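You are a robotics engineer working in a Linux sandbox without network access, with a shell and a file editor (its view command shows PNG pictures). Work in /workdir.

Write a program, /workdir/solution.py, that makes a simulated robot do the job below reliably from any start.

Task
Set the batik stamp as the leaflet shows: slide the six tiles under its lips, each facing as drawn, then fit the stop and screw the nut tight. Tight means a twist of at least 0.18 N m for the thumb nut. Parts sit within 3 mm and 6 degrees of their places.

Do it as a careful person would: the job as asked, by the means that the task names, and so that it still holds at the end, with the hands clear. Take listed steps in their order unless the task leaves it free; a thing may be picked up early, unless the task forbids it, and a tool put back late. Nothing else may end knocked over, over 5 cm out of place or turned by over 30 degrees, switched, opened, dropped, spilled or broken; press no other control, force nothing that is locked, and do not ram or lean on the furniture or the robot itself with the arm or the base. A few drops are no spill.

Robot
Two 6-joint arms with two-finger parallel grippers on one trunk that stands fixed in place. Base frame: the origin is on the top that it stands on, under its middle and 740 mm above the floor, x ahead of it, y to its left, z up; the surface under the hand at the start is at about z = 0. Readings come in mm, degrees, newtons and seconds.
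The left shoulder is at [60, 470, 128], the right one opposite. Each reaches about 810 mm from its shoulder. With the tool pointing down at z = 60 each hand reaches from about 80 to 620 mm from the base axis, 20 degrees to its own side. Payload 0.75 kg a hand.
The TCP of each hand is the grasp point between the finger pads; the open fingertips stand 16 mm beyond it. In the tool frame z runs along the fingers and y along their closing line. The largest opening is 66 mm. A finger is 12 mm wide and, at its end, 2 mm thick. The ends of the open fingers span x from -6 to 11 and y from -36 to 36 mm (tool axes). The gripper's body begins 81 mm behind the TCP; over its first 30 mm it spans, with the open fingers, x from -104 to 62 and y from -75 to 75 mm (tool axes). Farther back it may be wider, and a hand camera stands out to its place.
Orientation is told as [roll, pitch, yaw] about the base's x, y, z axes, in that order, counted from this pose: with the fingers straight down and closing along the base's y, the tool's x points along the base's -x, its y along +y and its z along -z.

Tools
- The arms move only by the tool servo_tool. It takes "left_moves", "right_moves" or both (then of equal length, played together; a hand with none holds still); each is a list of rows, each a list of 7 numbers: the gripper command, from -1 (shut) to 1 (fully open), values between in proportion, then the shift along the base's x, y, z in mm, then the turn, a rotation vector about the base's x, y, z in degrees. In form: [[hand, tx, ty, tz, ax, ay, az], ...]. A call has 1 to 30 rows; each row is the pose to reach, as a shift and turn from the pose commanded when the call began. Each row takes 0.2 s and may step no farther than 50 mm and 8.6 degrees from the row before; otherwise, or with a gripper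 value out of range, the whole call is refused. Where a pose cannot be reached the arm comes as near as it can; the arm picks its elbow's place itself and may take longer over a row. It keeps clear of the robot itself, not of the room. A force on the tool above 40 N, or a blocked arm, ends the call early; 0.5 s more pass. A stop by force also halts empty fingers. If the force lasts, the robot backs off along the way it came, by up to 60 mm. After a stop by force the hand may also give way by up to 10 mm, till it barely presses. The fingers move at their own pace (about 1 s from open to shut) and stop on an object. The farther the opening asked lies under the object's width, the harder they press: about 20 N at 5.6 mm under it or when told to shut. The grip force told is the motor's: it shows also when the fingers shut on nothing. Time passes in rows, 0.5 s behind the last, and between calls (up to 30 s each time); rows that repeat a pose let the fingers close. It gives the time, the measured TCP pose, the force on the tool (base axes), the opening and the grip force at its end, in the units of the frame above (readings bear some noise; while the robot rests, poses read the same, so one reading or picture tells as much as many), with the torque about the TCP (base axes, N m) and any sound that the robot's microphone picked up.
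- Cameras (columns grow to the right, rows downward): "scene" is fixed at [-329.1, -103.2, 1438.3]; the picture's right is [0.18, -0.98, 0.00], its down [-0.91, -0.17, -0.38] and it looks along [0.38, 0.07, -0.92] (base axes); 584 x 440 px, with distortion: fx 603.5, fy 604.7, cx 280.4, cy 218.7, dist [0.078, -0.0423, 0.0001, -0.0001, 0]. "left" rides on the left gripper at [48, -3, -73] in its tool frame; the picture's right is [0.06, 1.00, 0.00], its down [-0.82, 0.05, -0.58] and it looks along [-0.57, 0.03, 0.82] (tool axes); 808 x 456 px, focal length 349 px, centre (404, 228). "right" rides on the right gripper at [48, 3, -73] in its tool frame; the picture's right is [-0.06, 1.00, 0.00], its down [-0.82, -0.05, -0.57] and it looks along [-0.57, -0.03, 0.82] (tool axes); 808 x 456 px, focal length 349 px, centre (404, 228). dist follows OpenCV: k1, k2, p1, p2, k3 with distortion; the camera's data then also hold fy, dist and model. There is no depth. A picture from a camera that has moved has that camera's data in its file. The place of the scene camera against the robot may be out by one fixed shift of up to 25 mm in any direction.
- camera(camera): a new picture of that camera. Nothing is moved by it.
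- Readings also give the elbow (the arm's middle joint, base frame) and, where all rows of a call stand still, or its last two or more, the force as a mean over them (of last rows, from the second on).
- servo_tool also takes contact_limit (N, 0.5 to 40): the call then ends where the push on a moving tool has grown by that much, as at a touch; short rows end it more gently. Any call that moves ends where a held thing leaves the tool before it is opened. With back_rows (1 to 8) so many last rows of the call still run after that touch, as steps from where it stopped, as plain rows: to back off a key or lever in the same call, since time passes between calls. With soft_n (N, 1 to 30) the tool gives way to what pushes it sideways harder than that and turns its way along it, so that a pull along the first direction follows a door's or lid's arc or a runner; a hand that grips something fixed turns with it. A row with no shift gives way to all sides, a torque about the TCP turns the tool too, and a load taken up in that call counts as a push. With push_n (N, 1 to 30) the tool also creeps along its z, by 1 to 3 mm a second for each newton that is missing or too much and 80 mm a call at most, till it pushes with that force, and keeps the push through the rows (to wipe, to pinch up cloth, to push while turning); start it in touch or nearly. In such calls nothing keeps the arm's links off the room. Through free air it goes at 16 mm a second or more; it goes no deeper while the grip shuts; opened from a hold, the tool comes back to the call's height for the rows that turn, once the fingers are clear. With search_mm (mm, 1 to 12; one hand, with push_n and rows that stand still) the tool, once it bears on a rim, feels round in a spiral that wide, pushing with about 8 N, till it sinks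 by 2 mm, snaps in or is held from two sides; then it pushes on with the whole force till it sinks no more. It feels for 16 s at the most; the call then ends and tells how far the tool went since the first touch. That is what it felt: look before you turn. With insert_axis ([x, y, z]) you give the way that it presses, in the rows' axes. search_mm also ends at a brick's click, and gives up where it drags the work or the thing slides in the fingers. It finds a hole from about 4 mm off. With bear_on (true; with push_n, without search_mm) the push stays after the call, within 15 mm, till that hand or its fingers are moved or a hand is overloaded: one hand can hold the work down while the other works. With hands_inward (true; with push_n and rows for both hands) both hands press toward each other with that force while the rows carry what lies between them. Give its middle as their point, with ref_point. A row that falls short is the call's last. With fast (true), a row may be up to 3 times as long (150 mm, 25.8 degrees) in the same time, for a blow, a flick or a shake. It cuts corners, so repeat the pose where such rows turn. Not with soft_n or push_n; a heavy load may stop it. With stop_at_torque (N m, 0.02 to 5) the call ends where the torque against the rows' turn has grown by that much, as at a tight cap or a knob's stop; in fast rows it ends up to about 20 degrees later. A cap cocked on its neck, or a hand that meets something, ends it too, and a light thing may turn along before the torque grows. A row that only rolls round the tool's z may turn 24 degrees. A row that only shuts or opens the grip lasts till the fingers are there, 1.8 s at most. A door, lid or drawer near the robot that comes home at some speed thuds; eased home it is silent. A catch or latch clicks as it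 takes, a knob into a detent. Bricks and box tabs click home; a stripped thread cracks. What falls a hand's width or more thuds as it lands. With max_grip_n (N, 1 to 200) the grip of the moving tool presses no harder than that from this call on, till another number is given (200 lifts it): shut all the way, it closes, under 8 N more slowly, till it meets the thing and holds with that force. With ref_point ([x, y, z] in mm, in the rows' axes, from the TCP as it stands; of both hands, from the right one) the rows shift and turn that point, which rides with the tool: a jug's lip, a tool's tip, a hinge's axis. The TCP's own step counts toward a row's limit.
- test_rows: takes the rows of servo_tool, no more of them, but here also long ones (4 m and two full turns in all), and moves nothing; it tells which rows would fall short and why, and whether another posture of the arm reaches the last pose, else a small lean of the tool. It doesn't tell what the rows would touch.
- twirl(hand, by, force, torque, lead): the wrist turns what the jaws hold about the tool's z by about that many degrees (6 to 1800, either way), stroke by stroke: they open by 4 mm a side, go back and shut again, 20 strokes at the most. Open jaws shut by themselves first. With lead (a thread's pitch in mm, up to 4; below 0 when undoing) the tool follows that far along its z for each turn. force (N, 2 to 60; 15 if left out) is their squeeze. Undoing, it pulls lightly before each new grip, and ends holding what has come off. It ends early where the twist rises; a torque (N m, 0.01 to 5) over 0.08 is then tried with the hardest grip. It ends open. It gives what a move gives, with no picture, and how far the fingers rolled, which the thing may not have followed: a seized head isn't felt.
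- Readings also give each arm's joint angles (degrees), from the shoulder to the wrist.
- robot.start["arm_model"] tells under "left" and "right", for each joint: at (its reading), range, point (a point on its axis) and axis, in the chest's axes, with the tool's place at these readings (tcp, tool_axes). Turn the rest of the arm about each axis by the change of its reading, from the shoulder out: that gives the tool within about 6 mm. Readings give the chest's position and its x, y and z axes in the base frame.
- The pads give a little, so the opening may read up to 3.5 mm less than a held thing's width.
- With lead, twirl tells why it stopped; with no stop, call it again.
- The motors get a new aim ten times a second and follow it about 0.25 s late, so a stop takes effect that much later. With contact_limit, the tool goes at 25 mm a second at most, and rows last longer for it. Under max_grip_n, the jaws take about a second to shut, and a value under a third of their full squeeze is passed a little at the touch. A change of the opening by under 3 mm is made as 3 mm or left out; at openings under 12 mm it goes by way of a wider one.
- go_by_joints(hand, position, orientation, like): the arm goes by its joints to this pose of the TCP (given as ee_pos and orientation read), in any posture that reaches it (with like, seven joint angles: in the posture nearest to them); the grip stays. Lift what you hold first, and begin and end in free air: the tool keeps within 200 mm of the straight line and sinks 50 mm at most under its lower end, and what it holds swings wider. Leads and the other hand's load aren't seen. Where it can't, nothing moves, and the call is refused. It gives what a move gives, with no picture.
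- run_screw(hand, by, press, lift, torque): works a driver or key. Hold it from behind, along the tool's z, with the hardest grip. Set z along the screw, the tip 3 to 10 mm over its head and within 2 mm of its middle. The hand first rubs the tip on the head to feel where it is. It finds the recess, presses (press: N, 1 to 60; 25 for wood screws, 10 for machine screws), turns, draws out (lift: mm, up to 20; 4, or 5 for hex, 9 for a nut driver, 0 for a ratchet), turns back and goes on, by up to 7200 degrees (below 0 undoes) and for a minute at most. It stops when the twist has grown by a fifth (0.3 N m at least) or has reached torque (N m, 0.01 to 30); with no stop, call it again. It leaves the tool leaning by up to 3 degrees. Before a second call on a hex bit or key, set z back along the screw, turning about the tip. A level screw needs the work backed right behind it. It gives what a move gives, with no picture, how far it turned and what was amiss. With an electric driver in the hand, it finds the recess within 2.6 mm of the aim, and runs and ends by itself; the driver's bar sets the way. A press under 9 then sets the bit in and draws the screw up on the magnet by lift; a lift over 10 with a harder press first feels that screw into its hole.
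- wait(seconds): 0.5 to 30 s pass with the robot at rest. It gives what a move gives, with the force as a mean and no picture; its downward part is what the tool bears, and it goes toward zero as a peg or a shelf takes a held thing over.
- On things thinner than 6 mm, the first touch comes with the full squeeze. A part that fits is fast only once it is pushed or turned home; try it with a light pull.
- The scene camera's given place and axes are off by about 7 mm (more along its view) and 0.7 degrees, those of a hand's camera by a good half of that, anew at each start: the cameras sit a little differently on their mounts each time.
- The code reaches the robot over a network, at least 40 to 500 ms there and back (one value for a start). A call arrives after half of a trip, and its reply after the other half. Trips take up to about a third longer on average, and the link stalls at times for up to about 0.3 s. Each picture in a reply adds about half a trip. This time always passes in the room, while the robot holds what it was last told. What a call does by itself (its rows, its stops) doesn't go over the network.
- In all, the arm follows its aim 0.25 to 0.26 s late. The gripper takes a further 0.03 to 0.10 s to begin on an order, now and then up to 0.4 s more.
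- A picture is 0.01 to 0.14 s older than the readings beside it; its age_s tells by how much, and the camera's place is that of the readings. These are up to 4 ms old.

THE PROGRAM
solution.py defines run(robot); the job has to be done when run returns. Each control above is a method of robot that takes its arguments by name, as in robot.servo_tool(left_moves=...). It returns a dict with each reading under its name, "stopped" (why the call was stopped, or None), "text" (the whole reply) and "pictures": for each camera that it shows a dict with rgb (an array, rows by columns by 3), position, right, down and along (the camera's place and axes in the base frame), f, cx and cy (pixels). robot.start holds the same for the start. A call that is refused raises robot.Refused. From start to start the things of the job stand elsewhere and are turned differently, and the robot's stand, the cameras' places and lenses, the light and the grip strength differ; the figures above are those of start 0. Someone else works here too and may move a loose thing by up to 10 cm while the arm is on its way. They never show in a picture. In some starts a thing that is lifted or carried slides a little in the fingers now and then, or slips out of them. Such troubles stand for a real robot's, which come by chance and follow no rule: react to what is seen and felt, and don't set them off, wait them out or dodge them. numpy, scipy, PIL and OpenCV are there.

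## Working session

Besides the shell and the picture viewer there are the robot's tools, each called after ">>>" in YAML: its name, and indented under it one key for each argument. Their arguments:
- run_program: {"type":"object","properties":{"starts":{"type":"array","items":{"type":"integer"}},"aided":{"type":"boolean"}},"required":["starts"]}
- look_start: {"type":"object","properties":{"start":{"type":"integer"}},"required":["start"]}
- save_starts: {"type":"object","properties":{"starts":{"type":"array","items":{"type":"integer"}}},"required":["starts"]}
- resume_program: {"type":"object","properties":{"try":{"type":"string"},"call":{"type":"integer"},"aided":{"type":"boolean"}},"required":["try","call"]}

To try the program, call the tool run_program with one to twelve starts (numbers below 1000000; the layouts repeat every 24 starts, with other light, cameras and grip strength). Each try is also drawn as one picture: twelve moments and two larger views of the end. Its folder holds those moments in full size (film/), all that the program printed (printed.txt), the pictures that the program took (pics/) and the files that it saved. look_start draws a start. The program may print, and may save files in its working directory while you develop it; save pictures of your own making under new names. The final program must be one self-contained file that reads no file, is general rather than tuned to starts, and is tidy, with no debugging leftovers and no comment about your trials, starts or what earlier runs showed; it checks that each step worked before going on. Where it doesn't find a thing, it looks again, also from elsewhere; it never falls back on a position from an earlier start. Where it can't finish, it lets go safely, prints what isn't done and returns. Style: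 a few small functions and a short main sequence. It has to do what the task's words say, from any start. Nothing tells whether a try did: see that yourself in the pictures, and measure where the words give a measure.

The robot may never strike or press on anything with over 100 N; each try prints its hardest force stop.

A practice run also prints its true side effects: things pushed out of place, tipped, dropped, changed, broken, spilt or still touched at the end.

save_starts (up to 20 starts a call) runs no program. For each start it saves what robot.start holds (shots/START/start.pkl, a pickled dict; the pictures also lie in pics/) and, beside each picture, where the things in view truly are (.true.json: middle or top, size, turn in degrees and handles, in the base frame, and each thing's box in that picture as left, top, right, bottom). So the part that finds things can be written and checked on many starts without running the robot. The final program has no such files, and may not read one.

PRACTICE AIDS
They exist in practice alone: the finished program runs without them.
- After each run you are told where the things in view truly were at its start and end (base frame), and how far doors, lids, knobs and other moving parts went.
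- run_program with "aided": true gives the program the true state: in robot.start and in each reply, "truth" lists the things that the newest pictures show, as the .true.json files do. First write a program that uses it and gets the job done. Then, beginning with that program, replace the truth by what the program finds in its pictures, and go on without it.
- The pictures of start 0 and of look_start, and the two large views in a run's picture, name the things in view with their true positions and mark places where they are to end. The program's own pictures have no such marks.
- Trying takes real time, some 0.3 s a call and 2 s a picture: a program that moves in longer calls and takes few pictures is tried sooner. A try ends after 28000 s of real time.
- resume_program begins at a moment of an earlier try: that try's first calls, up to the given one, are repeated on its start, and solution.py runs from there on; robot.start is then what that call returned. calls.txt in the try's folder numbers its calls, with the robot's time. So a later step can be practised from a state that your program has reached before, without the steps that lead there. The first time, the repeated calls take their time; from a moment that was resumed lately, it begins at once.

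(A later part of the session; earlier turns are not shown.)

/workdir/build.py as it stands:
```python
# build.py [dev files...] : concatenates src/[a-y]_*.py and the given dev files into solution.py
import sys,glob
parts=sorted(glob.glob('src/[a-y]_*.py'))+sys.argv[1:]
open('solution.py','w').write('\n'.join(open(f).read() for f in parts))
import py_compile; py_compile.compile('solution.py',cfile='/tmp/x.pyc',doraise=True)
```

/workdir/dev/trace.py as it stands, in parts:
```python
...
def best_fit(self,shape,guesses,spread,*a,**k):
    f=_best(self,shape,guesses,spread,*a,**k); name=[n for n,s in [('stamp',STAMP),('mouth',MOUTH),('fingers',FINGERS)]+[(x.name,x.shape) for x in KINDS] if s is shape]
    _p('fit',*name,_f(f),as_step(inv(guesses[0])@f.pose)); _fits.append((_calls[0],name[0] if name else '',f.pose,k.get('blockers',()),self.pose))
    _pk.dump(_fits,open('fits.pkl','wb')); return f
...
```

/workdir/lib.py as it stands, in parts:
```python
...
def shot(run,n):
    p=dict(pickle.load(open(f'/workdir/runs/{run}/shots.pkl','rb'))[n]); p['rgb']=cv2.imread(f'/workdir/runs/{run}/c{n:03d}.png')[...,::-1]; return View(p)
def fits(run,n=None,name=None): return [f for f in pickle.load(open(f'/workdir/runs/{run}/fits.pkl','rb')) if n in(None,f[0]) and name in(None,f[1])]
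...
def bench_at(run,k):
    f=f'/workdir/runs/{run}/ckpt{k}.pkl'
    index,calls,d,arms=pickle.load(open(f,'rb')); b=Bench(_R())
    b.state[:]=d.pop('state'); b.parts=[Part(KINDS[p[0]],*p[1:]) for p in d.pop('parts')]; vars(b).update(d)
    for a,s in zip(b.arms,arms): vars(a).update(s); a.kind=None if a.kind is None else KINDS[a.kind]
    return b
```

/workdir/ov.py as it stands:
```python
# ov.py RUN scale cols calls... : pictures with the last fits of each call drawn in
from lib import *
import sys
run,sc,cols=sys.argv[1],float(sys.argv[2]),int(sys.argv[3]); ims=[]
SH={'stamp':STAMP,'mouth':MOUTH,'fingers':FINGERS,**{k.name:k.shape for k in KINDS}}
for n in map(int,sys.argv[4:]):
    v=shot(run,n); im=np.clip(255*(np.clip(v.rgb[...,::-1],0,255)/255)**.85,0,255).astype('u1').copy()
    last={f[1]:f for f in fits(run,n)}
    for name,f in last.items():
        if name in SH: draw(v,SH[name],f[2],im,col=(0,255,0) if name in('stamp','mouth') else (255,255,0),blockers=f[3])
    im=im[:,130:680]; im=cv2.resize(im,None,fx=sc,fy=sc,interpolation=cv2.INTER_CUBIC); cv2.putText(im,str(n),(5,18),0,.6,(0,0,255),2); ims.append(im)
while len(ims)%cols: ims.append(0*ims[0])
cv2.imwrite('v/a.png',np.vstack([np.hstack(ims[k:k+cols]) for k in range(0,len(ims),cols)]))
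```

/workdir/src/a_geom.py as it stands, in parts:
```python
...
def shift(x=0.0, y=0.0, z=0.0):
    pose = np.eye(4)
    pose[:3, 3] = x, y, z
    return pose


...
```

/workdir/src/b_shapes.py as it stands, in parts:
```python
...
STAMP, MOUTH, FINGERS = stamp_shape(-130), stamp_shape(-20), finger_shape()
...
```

View /workdir/v/a.png

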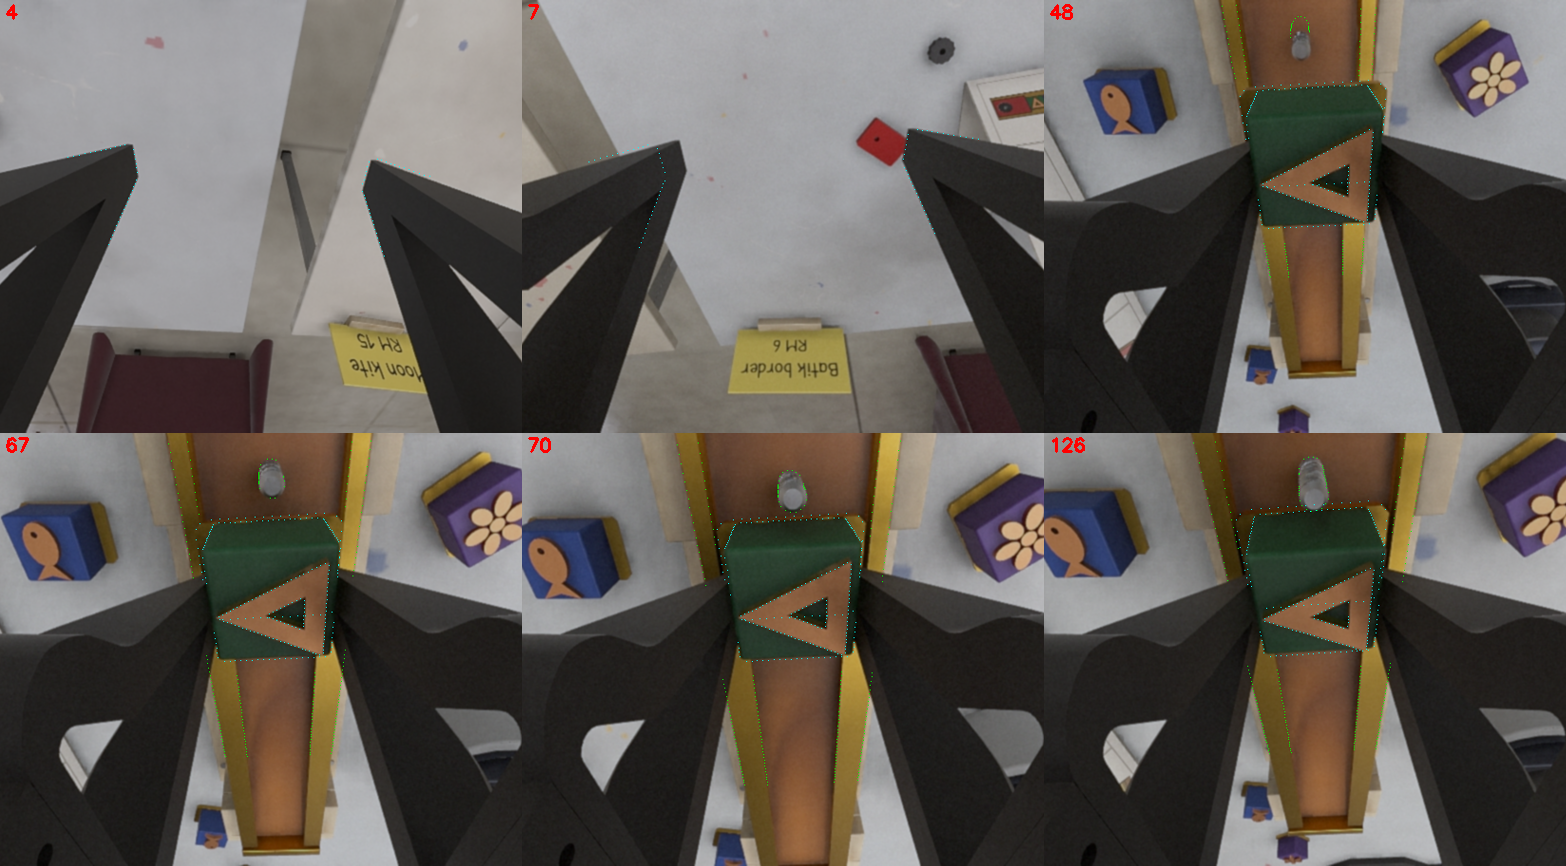

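```bash
cd /workdir && python ov.py 018_start75 1.3 2 3 45 69 73 ; grep -n "" runs/018_start75/trace.txt | grep -v " move \|fit \|look_at_held" | sed -n 70,150p | cut -c1-200
```

```text
220:124   188    = held_in [80.4 -0.5 68.9  0.2 -1.1 -0.5] F[ 0.4 -0.9  2.0] gap 29.2
221:124   188   lower_into RAISED Failed('the shoot tile does not go in')
222:124   188  recover 
223:125   189   = held_in [80.3 -0.4 67.2  0.3 -1.2 -0.3] F[ 1.2 -6.5 -0.4] gap 29.2
224:125   189   = held_in [80.3 -0.4 67.2  0.3 -1.2 -0.3] F[ 1.2 -6.5 -0.4] gap 29.2
225:126   191   = held_in [81.6 -0.5 67.4  0.3 -1.6 -0.3] F[-0.8  6.6 -2.0] gap 29.2
227:127   193   put_down  left [ -40.0  210.0    0.0   -0.0   -0.0 -120.0]
231:131   203    = settle True [-0.5  0.1  1.0  0.3 -1.2 -0.5]
232:132   205    let_go left
233:134   207     = set_gap F[-0.4 -0.3  0.1] gap 45.3
235:136   210  set_tile  shoot tile 0
238:138   212    = measure <shoot tile [-37.8 213.2  -1.6] -120>
239:138   212   = find <shoot tile [-37.8 213.2  -1.6] -120>
240:138   212   = plan_for <left g[  3.0   0.0  28.0   0.0 180.0   0.0] to [83.0  0.0 67.0  0.0  0.0  0.0] True 16>
243:140   214    = measure <shoot tile [-39.6 211.9  -2.2] -120>
245:141   216    = settle True [ 0.3 -0.7 -0.7  0.1 -0.1 -0.3]
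247:142   218    = settle True [ 1.1 -0.7  0.4  0.2  0.1 -0.1]
248:143   220    = set_gap F[-0.6 -2.7  0.0] gap 39.1
249:143   220    let_go left
250:145   222     = set_gap F[-0.1 -2.4  0.0] gap 45.3
252:146   224   = pick_up False
255:148   226    = measure <shoot tile [-36.8 211.7  -1.2] -120>
256:148   226   = find <shoot tile [-36.8 211.7  -1.2] -120>
257:148   226   = plan_for <left g[   5.0    0.0   28.1   -0.0 -170.0   -0.0] to [83.0  0.0 67.0  0.0  0.0  0.0] True 26>
260:150   229    = measure <shoot tile [-37.5 211.9  -1.8] -120>
262:151   231    = settle True [-2.5  0.2 -1.5 -0.0 -0.3  0.0]
265:153   234    = settle True [ 0.3  0.8 -0.8  0.5 -0.5 -0.3]
266:154   236    = set_gap F[-1.1 -1.0  4.7] gap 29.2
267:154   236    = held_in [-112.9 -180.5   -1.8   -0.0    0.0  -29.1] F[-1.1 -1.0  4.7] gap 29.2
269:155   238   = pick_up True
274:158   245   = stamp_in held at [ 86.1   3.4 100.1   0.8  -0.4   1.6]
276:159   247   = settle True [ 0.1 -0.3 -2.0 -0.2  0.6  0.1]
279:160   247   lower_into  left [83.0  0.0 67.0  0.0  0.0  0.0] 9 (1.2, 0.3, 2, 1.2, 2, 0.8) [(0, 0), (1, 0), (-1, 0), (0, 0.8), (0, -0.8)]
281:161   249    hover_over  left [83.0  0.0 67.0  0.0  0.0  0.0] 9 (1.2, 0.3, 2, 1.2, 2, 0.8)
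285:162   249     = stamp_in held at [82.8  1.1 73.3  0.2 -0.4  0.3]
289:165   255     = settle True [ 0.3  0.1 -0.1 -0.2  0.7  0.4]
293:166   255     = stamp_in held at [82.9  0.5 76.0  0.1 -0.3  0.3]
294:166   255    = held_in [82.9  0.5 76.0  0.1 -0.3  0.3] F[-1.0  0.2 -1.5] gap 29.2
295:167   257    = press_down 13.0 F[-0.9  2.2  2.3] gap 29.2
299:168   257    = stamp_in held at [81.8  0.4 66.6 -0.1  0.6  0.3]
300:168   257    = held_in [81.8  0.4 66.6 -0.1  0.6  0.3] F[-0.9  2.2  2.3] gap 29.2
301:168   257   slide_in  left [140.8  97.5  -0.3  -0.1  -0.3 -90.7]
302:168   257    = held_in [81.8  0.4 66.6 -0.1  0.6  0.3] F[-0.9  2.2  2.3] gap 29.2
303:169   260    TEXT servo_tool {} left joints allow a turn about the tool's z of: [160.0, -180.0] | stops so far: 1, the hardest at 40 N | stopped in row 13 (left hand): the force on the tool passed
304:169   260   slide_in RAISED Failed('the left arm did not get there (stopped in row 13 (left hand): the force on the tool passed its limit at 40 N (the readings are from after the stop); the comman
305:169   260  recover 
306:170   261   = held_in [73.4 -0.2 72.7  0.7 -4.2 -0.8] F[-1.0  8.2 -4.8] gap 29.2
308:171   263   put_down  left [ -40.0  210.0    0.0   -0.0   -0.0 -120.0]
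312:175   274    = settle True [-0.5  0.4  1.8  0.0 -0.5 -0.5]
313:176   276    let_go left
314:178   278     = set_gap F[0.9 1.4 0.3] gap 45.3
316:180   281  set_tile  shoot tile 0
319:182   283    = measure <shoot tile [-42.1 204.9  -1.0] -120>
320:182   283   = find <shoot tile [-42.1 204.9  -1.0] -120>
321:182   283   = plan_for <left g[   5.0    0.0   28.1   -0.0 -170.0   -0.0] to [83.0  0.0 67.0  0.0  0.0  0.0] True 26>
324:184   286    = measure <shoot tile [-42.9 205.0  -2.2] -120>
326:185   288    = settle True [ 2.3 -0.2  0.3 -0.1  0.3  0.0]
328:186   290    = settle True [ 0.3  0.2  0.6  0.1 -0.1 -0.2]
329:187   291    = set_gap F[-0.3 -0.8  0.1] gap 39.1
330:187   291    let_go left
331:189   293     = set_gap F[-0.9 -2.5 -2.2] gap 45.3
333:190   296   = pick_up False
336:192   298    = measure <shoot tile [-40.3 202.7  -1.1] -120>
337:192   298   = find <shoot tile [-40.3 202.7  -1.1] -120>
338:192   298   = plan_for <left g[  0.9   0.0  29.2   0.0 170.0   0.0] to [83.0  0.0 67.0  0.0  0.0  0.0] True 26>
341:194   300    = measure <shoot tile [-42.5 200.1  -1.6] -120>
345:197   305    = settle True [-0.5 -0.5 -0.7 -0.1  0.6  0.2]
347:198   307    = settle True [ 0.3  0.8 -0.8 -0.0 -0.1 -0.1]
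348:199   308    = set_gap F[-1.3 -2.5  1.3] gap 29.2
349:199   308    = held_in [-100.8 -184.9   -1.6    0.0   -0.0  -29.1] F[-1.3 -2.5  1.3] gap 29.2
351:200   310   = pick_up True
356:203   317   stamp_in RAISED Failed('the stamp was not seen from close by')
357:203   317  recover 
358:204   318   = held_in [89.8  2.0 91.3  0.7  0.3  0.5] F[ 1.6 -4.7 -0.7] gap 29.2
360:205   320   put_down  left [ -40.0  210.0    0.0   -0.0   -0.0 -120.0]
364:209   330    = settle True [ 0.0 -0.1  0.4  0.5 -1.0  0.0]
365:210   332    let_go left
366:212   334     = set_gap F[-0.7 -3.6 -1.7] gap 45.3
368:214   337  set_tile  shoot tile 0
371:216   339    = measure <shoot tile [-35.8 215.7  -1.1] -121>
372:216   339   = find <shoot tile [-35.8 215.7  -1.1] -121>Traceback (most recent call last):
  File "/workdir/ov.py", line 7, in <module>
    v=shot(run,n); im=np.clip(255*(np.clip(v.rgb[...,::-1],0,255)/255)**.85,0,255).astype('u1').copy()
  File "/workdir/lib.py", line 11, in shot
    p=dict(pickle.load(open(f'/workdir/runs/{run}/shots.pkl','rb'))[n]); p['rgb']=cv2.imread(f'/workdir/runs/{run}/c{n:03d}.png')[...,::-1]; return View(p)
           ~~~~~~~~~~~~~~~~~~~~~~~~~~~~~~~~~~~~~~~~~~~~~~~~~~~~~~~~^^^
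KeyError: 69
```

```bash
cd /workdir && ls runs/018_start75/c*.png | sed 's/.*\/c//; s/.png//' | tr '\n' ' ' | cut -c1-600; python ov.py 018_start75 1.3 2 3 45 73 168 
```

```text
003 006 007 009 012 015 017 019 021 023 026 028 030 032 034 037 039 045 048 050 055 061 065 067 073 075 078 080 082 084 086 090 092 094 096 101 110 116 124 138 140 148 150 158 160 162 166 168 182 184 192 194 203 216 218 230 232 240 243 252 256 258 262 264 269 273 283 285 294 303 312 321 324 326 335 344 346 355 358 360 369 378 381 383 398 400 418 420 427 438 440 446 448 450 463 465 472 474 476 484 487 492 495 505 507 526 528 537 541 543 545 547 556 561 570 579 589 591 598 600 
```

View /workdir/v/a.png

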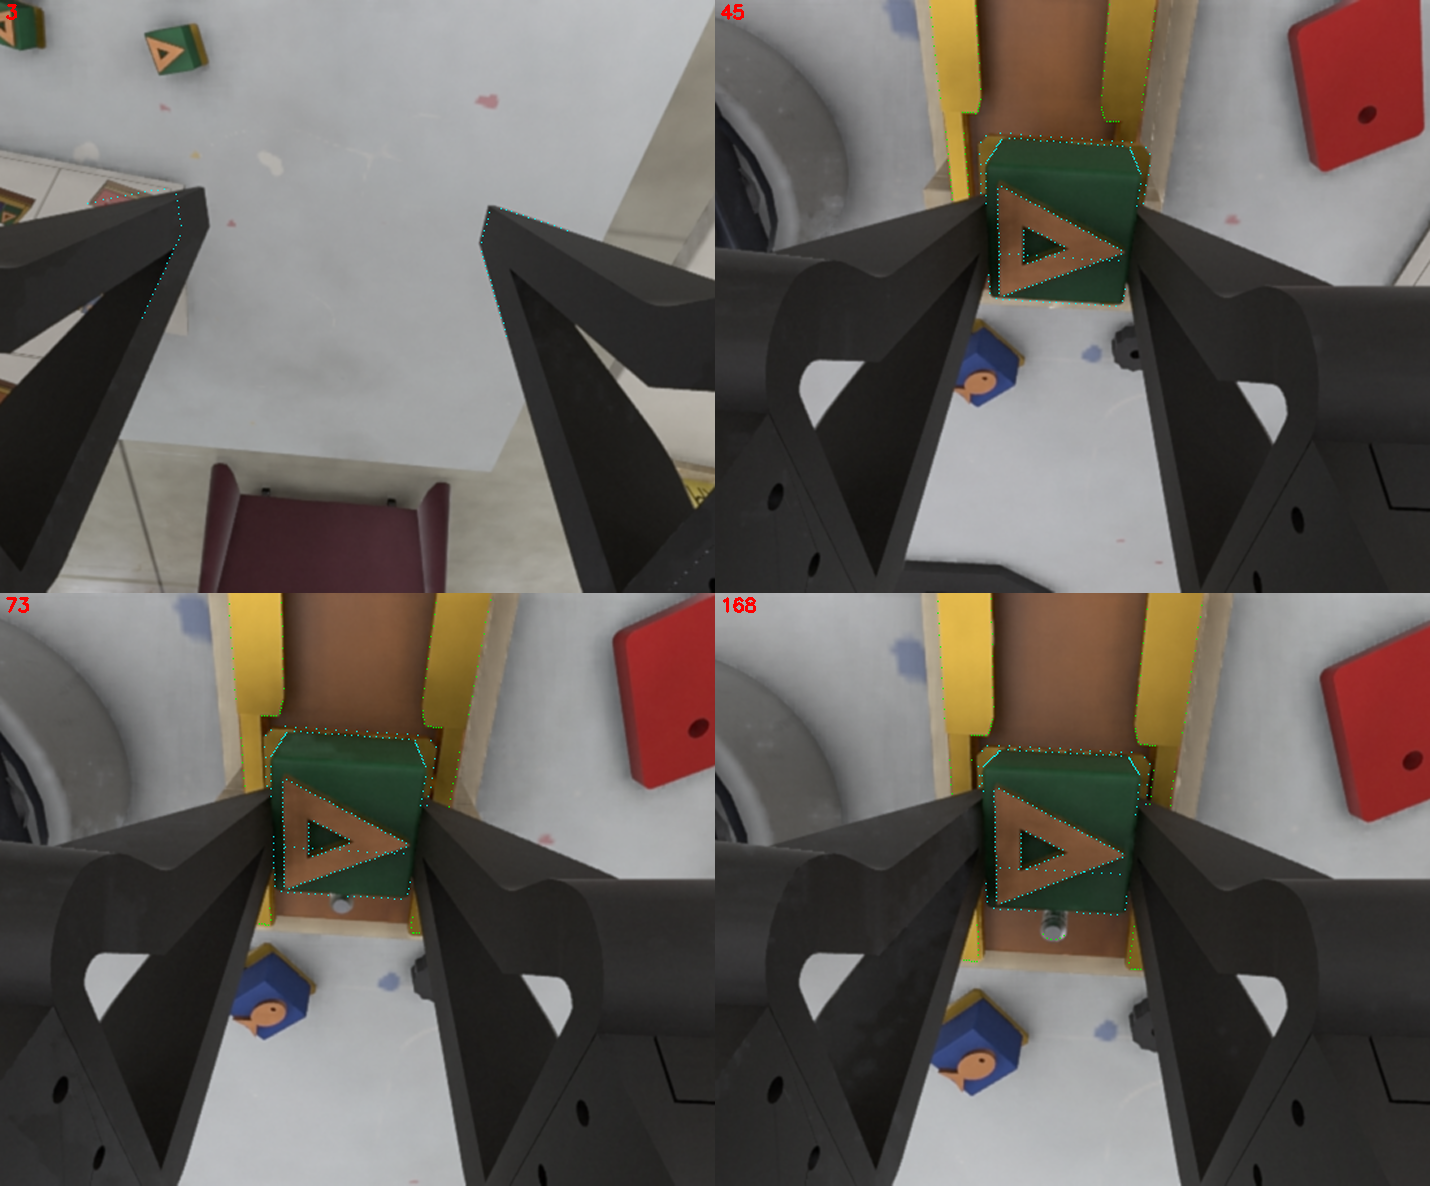

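```bash
cd /workdir && cat > solution.py <<'E'
def run(robot):
    for h in ("left","right"):
        r=robot.camera(camera=h)
        for t in r["truth"]:
            if any(k in str(t.get("name")) for k in ("stamp","shoot","tile")): print(h,{k:v for k,v in t.items() if k!='box'})
        print({k:v for k,v in r["pictures"][h].items() if k!="rgb"})
E
sed -n 70,75p runs/018_start75/calls.txt; sed -n 166,170p runs/018_start75/calls.txt; grep -n "" runs/018_start73/trace.txt | grep -v " move " | sed -n 35,85p | cut -c1-200; cat resume.py
```

```text
70 115.3 s servo_tool
71 116.9 s servo_tool
72 118.8 s servo_tool
73 118.9 s camera
74 121.1 s servo_tool
75 121.2 s camera
166 254.7 s camera
167 256.9 s servo_tool
168 257.1 s camera
169 260.4 s servo_tool
170 261.3 s servo_tool
68: 55   119     = settle True [ 0.4  0.1 -0.3 -0.4  0.6 -0.2]
69: 56   119      fit shoot tile <fit 169 0.71> [ 0.1 -0.0  0.0  0.0 -0.1 -0.0]
70: 56   119     = look_at_held [ -3.3   2.9 -28.9  -0.5   0.4 179.5]
71: 56   119      fit mouth <fit 185 0.93> [-1.7 -0.0 -0.3 -0.1  0.0  0.2]
72: 56   119     = stamp_in held at [81.1  1.2 75.7  0.6  2.3 -0.3]
74: 57   122     = settle True [ 0.3  0.1 -0.1  0.0  0.6 -0.3]
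75: 58   122      fit shoot tile <fit 170 0.72> [ 0.0  0.0  0.0  0.0 -0.0  0.0]
76: 58   122     = look_at_held [ -3.3   2.9 -28.9  -0.4   0.5 179.5]
77: 58   122      fit mouth <fit 188 0.90> [-0.9 -0.1 -0.4 -0.1  0.1  0.1]
78: 58   122     = stamp_in held at [80.9  1.3 76.1  0.6  2.3 -0.3]
85: 64   134     = settle True [ 0.2 -0.2  0.6 -0.2  0.8  0.1]
86: 65   134      fit shoot tile <fit 170 0.71> [-0.0 -0.0 -0.1 -0.0 -0.1 -0.0]
87: 65   134     = look_at_held [ -3.3   2.9 -29.0  -0.3   0.4 179.5]
88: 65   134      fit mouth <fit 193 0.93> [-0.6  0.1 -0.2  0.0  0.1  0.1]
89: 65   134     = stamp_in held at [80.9  1.0 76.7  0.3  2.4  0.1]
91: 66   137     = settle True [-0.2 -0.1  0.8 -0.3  0.7  0.1]
92: 67   137      fit shoot tile <fit 170 0.70> [-0.0  0.0  0.1  0.0  0.1  0.0]
93: 67   137     = look_at_held [ -3.3   2.9 -28.9  -0.5   0.5 179.5]
94: 67   137      fit mouth <fit 182 0.89> [-0.4  0.0 -0.2 -0.0  0.1  0.1]
95: 67   137     = stamp_in held at [80.4  1.1 77.1  0.4  2.6  0.2]
97: 68   140     = settle True [-0.2 -0.1  1.3 -0.2  0.8  0.1]
98: 68   140    = held_in [81.2  0.4 77.2  0.3  2.4  0.1] F[ 0.7 -0.4 -2.5] gap 29.0
99: 69   142    = press_down 14.2 F[-2.7 -5.1 14.4] gap 29.0
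100: 70   142     fit shoot tile <fit 176 0.73> [-0.0  0.1 -0.1  0.3  0.1 -0.2]
101: 70   142    = look_at_held [ -3.3   2.8 -29.0  -0.7   1.0 179.4]
102: 70   142     fit mouth <fit 214 0.93> [-0.3 -0.1 -0.3 -0.0  0.1  0.2]
103: 70   142    = stamp_in held at [81.7  0.5 66.6  0.1  0.7 -0.2]
104: 70   142    = held_in [81.7  0.5 66.6  0.1  0.7 -0.2] F[-2.7 -5.1 14.4] gap 29.0
105: 70   142   slide_in  right [ 143.6 -100.6   -0.2    0.1    0.1  -89.3]
106: 70   142    = held_in [81.7  0.5 66.6  0.1  0.7 -0.2] F[-2.7 -5.1 14.4] gap 29.0
107: 71   145    TEXT servo_tool {} right joints allow a turn about the tool's z of: [190.0, -150.0] | stops so far: 1, the hardest at 49 N | stopped in row 9 (right hand): the force on the tool passe
108: 71   145   slide_in RAISED Failed('the right arm did not get there (stopped in row 9 (right hand): the force on the tool passed its limit at 49 N (the readings are from after the stop); the comma
109: 71   145  recover 
110: 73   148   = held_in [73.2  0.5 66.6  0.3 -1.0 -0.6] F[-1.9 -6.2  8.5] gap 29.0
111: 73   148   = held_in [73.2  0.5 66.6  0.3 -1.0 -0.6] F[-1.9 -6.2  8.5] gap 29.0
112: 74   150   = held_in [77.1  0.6 66.5  1.2  0.7 -0.4] F[0.3 4.7 1.0] gap 29.0
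113: 74   150   = held_in [77.1  0.6 66.5  1.2  0.7 -0.4] F[0.3 4.7 1.0] gap 29.0
114: 75   153   = held_in [79.2  1.0 66.6  2.3  2.4  0.0] F[-0.7  5.7  0.9] gap 29.0
115: 75   153   = held_in [79.2  1.0 66.6  2.3  2.4  0.0] F[-0.7  5.7  0.9] gap 29.0
116: 76   156   = held_in [83.2  0.7 66.6  3.1  4.5  0.0] F[0.8 5.6 1.1] gap 29.0
118: 77   158   put_down  right [ -10.0 -270.0    0.0    0.0    0.0  -60.0]
122: 80   166    = settle True [-0.2 -1.6 -0.8  0.2 -0.1  0.2]
123: 81   168    let_go right
124: 83   171     = set_gap F[ 1.0 -1.3 -2.2] gap 45.2
126: 84   173  set_tile  shoot tile 0
128: 86   175     fit shoot tile <fit 172 0.74> [ -0.2   0.4  -1.3   0.4  -0.2 -60.6]
129: 86   175    = measure <shoot tile [  -8.3 -271.0   -1.2] -61>
130: 86   175   = find <shoot tile [  -8.3 -271.0   -1.2] -61>
131: 86   175   = plan_for <right g[  -3.0    0.0   28.0 -180.0    0.0    0.0] to [83.0  0.0 67.0  0.0  0.0  0.0] True 1>
133: 88   178     fit shoot tile <fit 155 0.69> [-1.1 -1.1 -0.6 -0.1  0.3  0.2]
134: 88   178    = measure <shoot tile [  -9.9 -270.2   -1.7] -60>
# resume.py RUN STEP [more dev files]: builds a dev solution that goes on at that checkpoint; prints the call to resume from
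import sys,pickle,base64,subprocess
r=pickle.load(open(f'runs/{sys.argv[1]}/ckpt{sys.argv[2]}.pkl','rb'))
open('dev/_resume.py','w').write(f"import pickle,base64\n_RESUME=pickle.loads(base64.b64decode({base64.b64encode(pickle.dumps(r))!r}))\n")
subprocess.run(['python','build.py','dev/_resume.py',*sys.argv[3:],'dev/trace.py']); print('resume at call',r[1])
```

>>> resume_program:
  try: "018_start73"
  call: 70
  aided: true

```text
start 73: the program ran to its end; ended at 144 s after 2 calls; force stops 0; side effects: cap tile0 is still touched; picture: runs/019_start73/film.png
truly, at the start (base frame, mm): shoot tile middle [235.0, -65.0, 15.0], turned -3.0 degrees; flower tile middle [44.0, -175.0, 15.0], turned 35.0 degrees; fish tile middle [205.0, 114.0, 15.0], turned 74.0 degrees; fish tile middle [240.0, -172.0, 15.0], turned -93.0 degrees; flower tile middle [183.0, 264.0, 15.0], turned -146.0 degrees; shoot tile middle [339.0, 185.0, 15.0], turned -48.0 degrees; end stop middle [354.0, -401.0, 5.0], turned -134.0 degrees; thumb nut middle [259.0, -338.0, 7.0], turned 62.0 degrees; leaflet middle [400.0, -100.0, 133.0], turned -92.0 degrees; stamp back middle [140.0, -100.0, 49.0], turned -90.0 degrees
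truly, at the end (base frame, mm): shoot tile middle [141.0, -182.0, 81.0], turned -90.0 degrees; flower tile middle [44.0, -175.0, 15.0], turned 35.0 degrees; fish tile middle [205.0, 114.0, 15.0], turned 74.0 degrees; fish tile middle [240.0, -172.0, 15.0], turned -93.0 degrees; flower tile middle [183.0, 264.0, 15.0], turned -146.0 degrees; shoot tile middle [339.0, 185.0, 15.0], turned -48.0 degrees; end stop middle [354.0, -401.0, 5.0], turned -134.0 degrees; stamp back middle [140.0, -100.0, 49.0], turned -90.0 degrees; leaflet middle [400.0, -100.0, 133.0], turned -92.0 degrees
left {'name': 'shoot tile', 'centre': [141.0, -182.0, 81.0], 'size': [30.0, 40.0, 29.0], 'yaw': -90.0, 'tilt': 1, 'foot_top_z': [66.0, 95.0]}
left {'name': 'flower tile', 'centre': [44.0, -175.0, 15.0], 'size': [30.0, 40.0, 29.0], 'yaw': 35.0, 'tilt': 0, 'foot_top_z': [0.0, 29.0]}
left {'name': 'fish tile', 'centre': [205.0, 114.0, 15.0], 'size': [30.0, 40.0, 29.0], 'yaw': 74.0, 'tilt': 0, 'foot_top_z': [0.0, 29.0]}
left {'name': 'fish tile', 'centre': [240.0, -172.0, 15.0], 'size': [30.0, 40.0, 29.0], 'yaw': -93.0, 'tilt': 0, 'foot_top_z': [0.0, 29.0]}
left {'name': 'flower tile', 'centre': [183.0, 264.0, 15.0], 'size': [30.0, 40.0, 29.0], 'yaw': -146.0, 'tilt': 0, 'foot_top_z': [0.0, 29.0]}
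left {'name': 'shoot tile', 'centre': [339.0, 185.0, 15.0], 'size': [30.0, 40.0, 29.0], 'yaw': -48.0, 'tilt': 0, 'foot_top_z': [0.0, 29.0]}
left {'name': 'stamp back', 'centre': [140.0, -100.0, 49.0], 'size': [250.0, 56.0, 75.0], 'yaw': -90.0, 'tilt': 0, 'foot_top_z': [12.0, 87.0]}
{'position': array([147.6, 422.9, 407.7]), 'right': array([ 0.3718,  0.9278, -0.0279]), 'down': array([ 0.7828, -0.2973,  0.5466]), 'along': array([ 0.4989, -0.2252, -0.837 ]), 'f': 349.4, 'cx': 404.0, 'cy': 228.0, 'age_s': 0.025}
right {'name': 'shoot tile', 'centre': [141.0, -182.0, 81.0], 'size': [30.0, 40.0, 29.0], 'yaw': -90.0, 'tilt': 1, 'foot_top_z': [66.0, 95.0]}
right {'name': 'flower tile', 'centre': [44.0, -175.0, 15.0], 'size': [30.0, 40.0, 29.0], 'yaw': 35.0, 'tilt': 0, 'foot_top_z': [0.0, 29.0]}
right {'name': 'fish tile', 'centre': [205.0, 114.0, 15.0], 'size': [30.0, 40.0, 29.0], 'yaw': 74.0, 'tilt': 0, 'foot_top_z': [0.0, 29.0]}
right {'name': 'fish tile', 'centre': [240.0, -172.0, 15.0], 'size': [30.0, 40.0, 29.0], 'yaw': -93.0, 'tilt': 0, 'foot_top_z': [0.0, 29.0]}
right {'name': 'flower tile', 'centre': [183.0, 264.0, 15.0], 'size': [30.0, 40.0, 29.0], 'yaw': -146.0, 'tilt': 0, 'foot_top_z': [0.0, 29.0]}
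right {'name': 'shoot tile', 'centre': [339.0, 185.0, 15.0], 'size': [30.0, 40.0, 29.0], 'yaw': -48.0, 'tilt': 0, 'foot_top_z': [0.0, 29.0]}
right {'name': 'stamp back', 'centre': [140.0, -100.0, 49.0], 'size': [250.0, 56.0, 75.0], 'yaw': -90.0, 'tilt': 0, 'foot_top_z': [12.0, 87.0]}
{'position': array([ 142.2, -226.5,  160.6]), 'right': array([-0.9984,  0.0226,  0.0506]), 'down': array([0.0479, 0.8111, 0.583 ]), 'along': array([-0.0278,  0.5844, -0.811 ]), 'f': 349.4, 'cx': 404.0, 'cy': 228.0, 'age_s': 0.033}
```

>>> resume_program:
  try: "018_start75"
  call: 168
  aided: true

```text
start 75: the program ran to its end; ended at 258 s after 2 calls; force stops 0; side effects: cap tile0 is still touched; picture: runs/020_start75/film.png
truly, at the start (base frame, mm): shoot tile middle [225.0, 336.0, 15.0], turned 15.0 degrees; flower tile middle [279.0, -211.0, 15.0], turned 9.0 degrees; fish tile middle [53.0, 162.0, 15.0], turned 156.0 degrees; fish tile middle [104.0, -112.0, 15.0], turned 42.0 degrees; flower tile middle [98.0, 270.0, 15.0], turned 20.0 degrees; shoot tile middle [221.0, 209.0, 15.0], turned 169.0 degrees; end stop middle [257.0, 39.0, 5.0], turned -62.0 degrees; thumb nut middle [188.0, -98.0, 7.0], turned -30.0 degrees; leaflet middle [421.0, 112.0, 133.0], turned -94.0 degrees
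truly, at the end (base frame, mm): shoot tile middle [141.0, 18.0, 81.0], turned -90.0 degrees; flower tile middle [279.0, -211.0, 15.0], turned 9.0 degrees; fish tile middle [53.0, 162.0, 15.0], turned 156.0 degrees; fish tile middle [104.0, -112.0, 15.0], turned 42.0 degrees; flower tile middle [98.0, 270.0, 15.0], turned 20.0 degrees; end stop middle [257.0, 39.0, 5.0], turned -62.0 degrees; thumb nut middle [188.0, -98.0, 7.0], turned -30.0 degrees; stamp back middle [140.0, 100.0, 49.0], turned -90.0 degrees; leaflet middle [421.0, 112.0, 133.0], turned -94.0 degrees
left {'name': 'shoot tile', 'centre': [141.0, 18.0, 81.0], 'size': [30.0, 40.0, 29.0], 'yaw': -90.0, 'tilt': 1, 'foot_top_z': [66.0, 96.0]}
left {'name': 'flower tile', 'centre': [279.0, -211.0, 15.0], 'size': [30.0, 40.0, 29.0], 'yaw': 9.0, 'tilt': 0, 'foot_top_z': [0.0, 29.0]}
left {'name': 'fish tile', 'centre': [53.0, 162.0, 15.0], 'size': [30.0, 40.0, 29.0], 'yaw': 156.0, 'tilt': 0, 'foot_top_z': [0.0, 29.0]}
left {'name': 'fish tile', 'centre': [104.0, -112.0, 15.0], 'size': [30.0, 40.0, 29.0], 'yaw': 42.0, 'tilt': 0, 'foot_top_z': [0.0, 29.0]}
left {'name': 'flower tile', 'centre': [98.0, 270.0, 15.0], 'size': [30.0, 40.0, 29.0], 'yaw': 20.0, 'tilt': 0, 'foot_top_z': [0.0, 29.0]}
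left {'name': 'shoot tile', 'centre': [221.0, 209.0, 15.0], 'size': [30.0, 40.0, 29.0], 'yaw': 169.0, 'tilt': 0, 'foot_top_z': [0.0, 29.0]}
left {'name': 'stamp back', 'centre': [140.0, 100.0, 49.0], 'size': [250.0, 56.0, 75.0], 'yaw': -90.0, 'tilt': 0, 'foot_top_z': [12.0, 87.0]}
{'position': array([139.4,  48. , 164. ]), 'right': array([0.9969, 0.078 , 0.0019]), 'down': array([ 0.07  , -0.9049,  0.4197]), 'along': array([ 0.0344, -0.4183, -0.9077]), 'f': 349.4, 'cx': 404.0, 'cy': 228.0, 'age_s': 0.072}
right {'name': 'shoot tile', 'centre': [141.0, 18.0, 81.0], 'size': [30.0, 40.0, 29.0], 'yaw': -90.0, 'tilt': 1, 'foot_top_z': [66.0, 96.0]}
right {'name': 'flower tile', 'centre': [279.0, -211.0, 15.0], 'size': [30.0, 40.0, 29.0], 'yaw': 9.0, 'tilt': 0, 'foot_top_z': [0.0, 29.0]}
right {'name': 'fish tile', 'centre': [53.0, 162.0, 15.0], 'size': [30.0, 40.0, 29.0], 'yaw': 156.0, 'tilt': 0, 'foot_top_z': [0.0, 29.0]}
right {'name': 'fish tile', 'centre': [104.0, -112.0, 15.0], 'size': [30.0, 40.0, 29.0], 'yaw': 42.0, 'tilt': 0, 'foot_top_z': [0.0, 29.0]}
right {'name': 'flower tile', 'centre': [98.0, 270.0, 15.0], 'size': [30.0, 40.0, 29.0], 'yaw': 20.0, 'tilt': 0, 'foot_top_z': [0.0, 29.0]}
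right {'name': 'shoot tile', 'centre': [221.0, 209.0, 15.0], 'size': [30.0, 40.0, 29.0], 'yaw': 169.0, 'tilt': 0, 'foot_top_z': [0.0, 29.0]}
right {'name': 'stamp back', 'centre': [140.0, 100.0, 49.0], 'size': [250.0, 56.0, 75.0], 'yaw': -90.0, 'tilt': 0, 'foot_top_z': [12.0, 87.0]}
{'position': array([ 150.6, -423.2,  408.9]), 'right': array([-0.332 ,  0.9433,  0.0042]), 'down': array([0.7631, 0.266 , 0.5892]), 'along': array([ 0.5546,  0.1988, -0.8081]), 'f': 349.4, 'cx': 404.0, 'cy': 228.0, 'age_s': 0.092}
```

```bash
cd /workdir && cat > t15.py <<'E'
from lib import *
import sys
def test(v,told):
    out=[]
    for name,guesses in (('xy',[inv(told)@shift(x,y) for x in(-8,0,8) for y in(-6,0,6)]),('xyz',[inv(told)@shift(x,y,z) for x in(-8,0,8) for y in(-6,0,6) for z in (-8,0,8)])):
        for black in (1,0):
            keep=v.lively
            if not black: v.lively=v.rgb
            f=v.best_fit(FINGERS,guesses,(8,8,8,.01,.01,.01)); v.lively=keep
            out.append(f'{f.share:.2f} {(told@f.pose)[:3,3]}')
    return ' | '.join(out)
np.set_printoptions(precision=1)
for s in range(72,84):
    run=f'018_start{s}'; b=bench_at(run,1)
    for arm,f in zip(b.arms,fits(run,None,'fingers')):
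        print(s,arm.side,test(shot(run,f[0]),arm.told_mount))
E
OMP_NUM_THREADS=1 python t15.py; grep -h "= press_down" runs/018_start*/trace.txt | awk '{print $0}' | sed 's/.*press_down//' | tr -d '[]F' | awk '{print int($4/2)*2}' | sort -n | uniq -c; sed -n 57,104p runs/018_start75/trace.txt | grep move | cut -c1-200
```

```text
72 left 0.81 [ 3.2  0.2  1.3] | 0.81 [ 3.1  0.3  1.6] | 0.81 [ 3.2  0.2  1.3] | 0.86 [ 3.1  0.3  1.6]
72 right 1.00 [ 4.1 -0.6 -4.4] | 1.00 [ 4.0 -0.5 -4.1] | 1.00 [ 4.1 -0.6 -4.4] | 1.00 [ 4.0 -0.5 -4.1]
73 left 0.74 [ 2.3 -3.5 -1.7] | 0.74 [ 2.2 -3.5 -1.5] | 0.74 [ 2.3 -3.5 -1.7] | 0.74 [ 2.2 -3.5 -1.5]
73 right 0.64 [ 7.3  1.2 -6.1] | 0.60 [ 7.3  1.2 -6.3] | 0.74 [ 4.1  3.9  3.9] | 0.74 [ 4.1  4.0  4.0]
74 left 0.97 [ 2.5  0.6  0.2] | 1.00 [ 2.5  0.6  0.6] | 0.97 [ 2.5  0.6  0.2] | 1.00 [ 2.5  0.6  0.6]
74 right 0.80 [ 0.1  1.2 -4.6] | 0.74 [ 0.1  1.1 -3.6] | 0.80 [ 0.1  1.2 -4.7] | 0.77 [ 0.1  1.1 -3.8]
75 left 0.61 [-0.3 -4.3  2.6] | 0.66 [-0.3 -4.3  2.7] | 0.73 [-4.0 -1.6 13.0] | 0.74 [-4.1 -1.6 12.2]
75 right 1.00 [ 4.4 -0.9  2.8] | 0.83 [ 4.3 -0.9  3.1] | 1.00 [ 4.4 -0.9  2.8] | 0.83 [ 4.3 -0.9  3.1]
76 left 1.00 [ 7.1 -0.7 -3.2] | 1.00 [ 7.1 -0.7 -2.9] | 1.00 [ 7.1 -0.7 -3.2] | 1.00 [ 7.1 -0.7 -2.9]
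76 right 1.00 [ 4.1  1.2 -4.7] | 0.99 [ 4.1  1.2 -4.5] | 1.00 [ 4.1  1.2 -4.7] | 0.99 [ 4.1  1.2 -4.5]
77 left 0.80 [-1.2 -1.9 -0.5] | 0.86 [-1.2 -1.9  0.0] | 0.80 [-1.2 -1.9 -0.5] | 0.86 [-1.2 -1.9  0.0]
77 right 0.74 [-3.1  0.5  0.1] | 0.76 [-3.1  0.5  0.7] | 0.74 [-3.1  0.5  0.1] | 0.76 [-3.1  0.5  0.7]
78 left 0.99 [ 1.3 -1.5  0.2] | 0.96 [ 1.3 -1.5  0.3] | 0.99 [ 1.3 -1.5  0.2] | 0.96 [ 1.3 -1.5  0.3]
78 right 0.87 [ 5.8 -2.1 -5.8] | 0.89 [ 5.8 -2.1 -5.8] | 0.87 [ 5.8 -2.1 -5.8] | 0.89 [ 5.8 -2.1 -5.8]
79 left 0.79 [ 2.5 -3.6 -1.3] | 0.77 [ 2.5 -3.6 -1.3] | 0.79 [ 2.5 -3.6 -1.3] | 0.77 [ 2.5 -3.6 -1.3]
79 right 1.00 [-2.0 -0.8  1.0] | 1.00 [-2.1 -0.8  1.2] | 1.00 [-2.0 -0.8  1.0] | 1.00 [-2.1 -0.8  1.2]
80 left 0.84 [ 0.6 -6.4  5.0] | 0.83 [ 0.4 -6.4  4.9] | 0.84 [ 0.6 -6.4  5.0] | 0.83 [ 0.4 -6.4  4.9]
80 right 0.93 [ 5.7  1.0 -0.0] | 0.89 [ 5.6  1.0  0.1] | 0.93 [ 5.7  1.0 -0.0] | 0.89 [ 5.5  1.0  0.1]
81 left 0.99 [-3.3  1.8 -0.3] | 0.97 [-3.3  1.8  0.0] | 0.99 [-3.3  1.8 -0.3] | 0.97 [-3.3  1.8  0.0]
81 right 0.90 [-0.4 -3.6 -4.4] | 0.91 [-0.4 -3.6 -4.2] | 0.91 [-0.4 -3.6 -4.4] | 0.93 [-0.4 -3.6 -4.2]
82 left 0.96 [-1.2 -3.7 -1.6] | 0.99 [-1.2 -3.7 -1.4] | 0.96 [-1.2 -3.7 -1.6] | 0.99 [-1.2 -3.8 -1.4]
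82 right 1.00 [ 1.7  1.3 -2.7] | 1.00 [ 1.7  1.4 -2.7] | 1.00 [ 1.7  1.3 -2.7] | 1.00 [ 1.7  1.4 -2.7]
83 left 0.91 [ 5.7  2.5 -1.8] | 0.91 [ 5.7  2.5 -1.7] | 0.91 [ 5.7  2.5 -1.8] | 0.91 [ 5.7  2.5 -1.7]
83 right 0.93 [-2.4 -1.2  3.6] | 0.94 [-2.5 -1.3  3.7] | 0.93 [-2.5 -1.2  3.6] | 0.94 [-2.5 -1.3  3.7]
     20 0
     16 2
     16 4
     19 6
     14 8
     11 10
      6 12
      7 14
      4 16
      1 20
      2 24
      1 30
      1 32
      1 34
 49    86    move 1 [ 0.38  1.00  2.79 -0.81 -4.15  0.42] short [ 0.12 -0.11  0.63  0.17 -0.20 -0.15] play [0.13 0.24 0.12 0.10 0.37 0.30]
 51    89      move 1 [ 0.00  0.00  0.35  0.25 -0.54  0.00] short [ 0.05 -0.29 -0.02 -0.08 -0.07  0.12] play [0.13 0.24 0.12 0.07 0.40 0.30]
 52    90      move 1 [ 0.00  0.00 -0.23  0.00  0.00  0.00] short [ 0.02 -0.04 -0.27  0.10  0.08  0.00] play [0.13 0.24 0.23 0.07 0.40 0.30]
 53    92      move 1 [ 0.00  0.00 -0.59  0.17  0.58  0.00] short [ 0.01  0.12 -0.78 -0.13  0.09 -0.03] play [0.13 0.24 0.54 0.06 0.43 0.30]
 54    94      move 1 [ 0.00  0.00 -0.66 -0.11  0.00  0.00] short [ 0.01 -0.08 -0.07 -0.01  0.08  0.09] play [0.13 0.24 0.57 0.06 0.43 0.30]
 56    96      move 1 [ 0.00  0.00  0.00 -0.12 -0.47  0.00] short [ 0.07 -0.23  0.24 -0.03  0.14  0.08] play [0.13 0.24 0.57 0.08 0.38 0.30]
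 57    97      move 1 [ 0.00  0.00 -0.28  0.10  0.74  0.00] short [-0.12 -0.04 -0.14  0.09 -0.06 -0.12] play [0.13 0.24 0.62 0.11 0.35 0.30]
 58    99      move 1 [ 0.00  0.00  0.00 -0.14 -0.25  0.00] short [ 0.04  0.10 -0.17  0.01  0.10  0.01] play [0.13 0.24 0.62 0.11 0.31 0.30]
 59   101      move 1 [0.00 0.00 0.00 0.09 0.00 0.00] short [-0.00  0.02 -0.02  0.10 -0.01  0.09] play [0.13 0.24 0.62 0.15 0.31 0.30]
 60   102      move 1 [0.00 0.00 0.00 0.09 0.00 0.00] short [-0.01 -0.04  0.05 -0.03 -0.10 -0.09] play [0.13 0.24 0.62 0.14 0.31 0.30]
 62   104      move 1 [ 0.00  0.00  0.00 -0.17 -0.42  0.00] short [ 0.08 -0.27  0.41 -0.10 -0.07  0.18] play [0.13 0.24 0.62 0.18 0.34 0.30]
 63   106      move 1 [0.00 0.00 0.00 0.00 0.27 0.00] short [ 0.01  0.03 -0.12  0.04 -0.06  0.00] play [0.13 0.24 0.62 0.18 0.32 0.30]
 64   108      move 1 [ 0.00  0.00 -0.12  0.12  0.00  0.00] short [-0.02  0.01  0.13  0.05  0.05 -0.11] play [0.13 0.24 0.57 0.20 0.32 0.30]
 66   110      move 1 [ 0.00  0.00  0.00 -0.10  0.00  0.00] short [ 0.08 -0.23  0.09 -0.14 -0.18  0.08] play [0.13 0.24 0.57 0.26 0.32 0.30]
 68   112      move 1 [ 0.00  0.00 -0.45 -0.14  0.00  0.00] short [-0.14 -0.22  0.00  0.16  0.02 -0.12] play [0.13 0.24 0.57 0.19 0.32 0.30]
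 69   114      move 1 [ 0.00  0.00 -0.10 -0.13  0.00  0.00] short [ 0.01  0.02 -0.06 -0.13 -0.06 -0.09] play [0.13 0.24 0.60 0.24 0.32 0.30]
 70   115      move 1 [ 0.00  0.00  0.00 -0.08  0.00  0.00] short [-0.02  0.06 -0.20  0.14  0.20  0.03] play [0.13 0.24 0.60 0.19 0.32 0.30]
 71   117      move 1 [ 0.00  0.00 -0.13  0.07  0.00  0.00] short [ 0.01  0.02 -0.06 -0.01  0.02  0.03] play [0.13 0.24 0.62 0.18 0.32 0.30]
```

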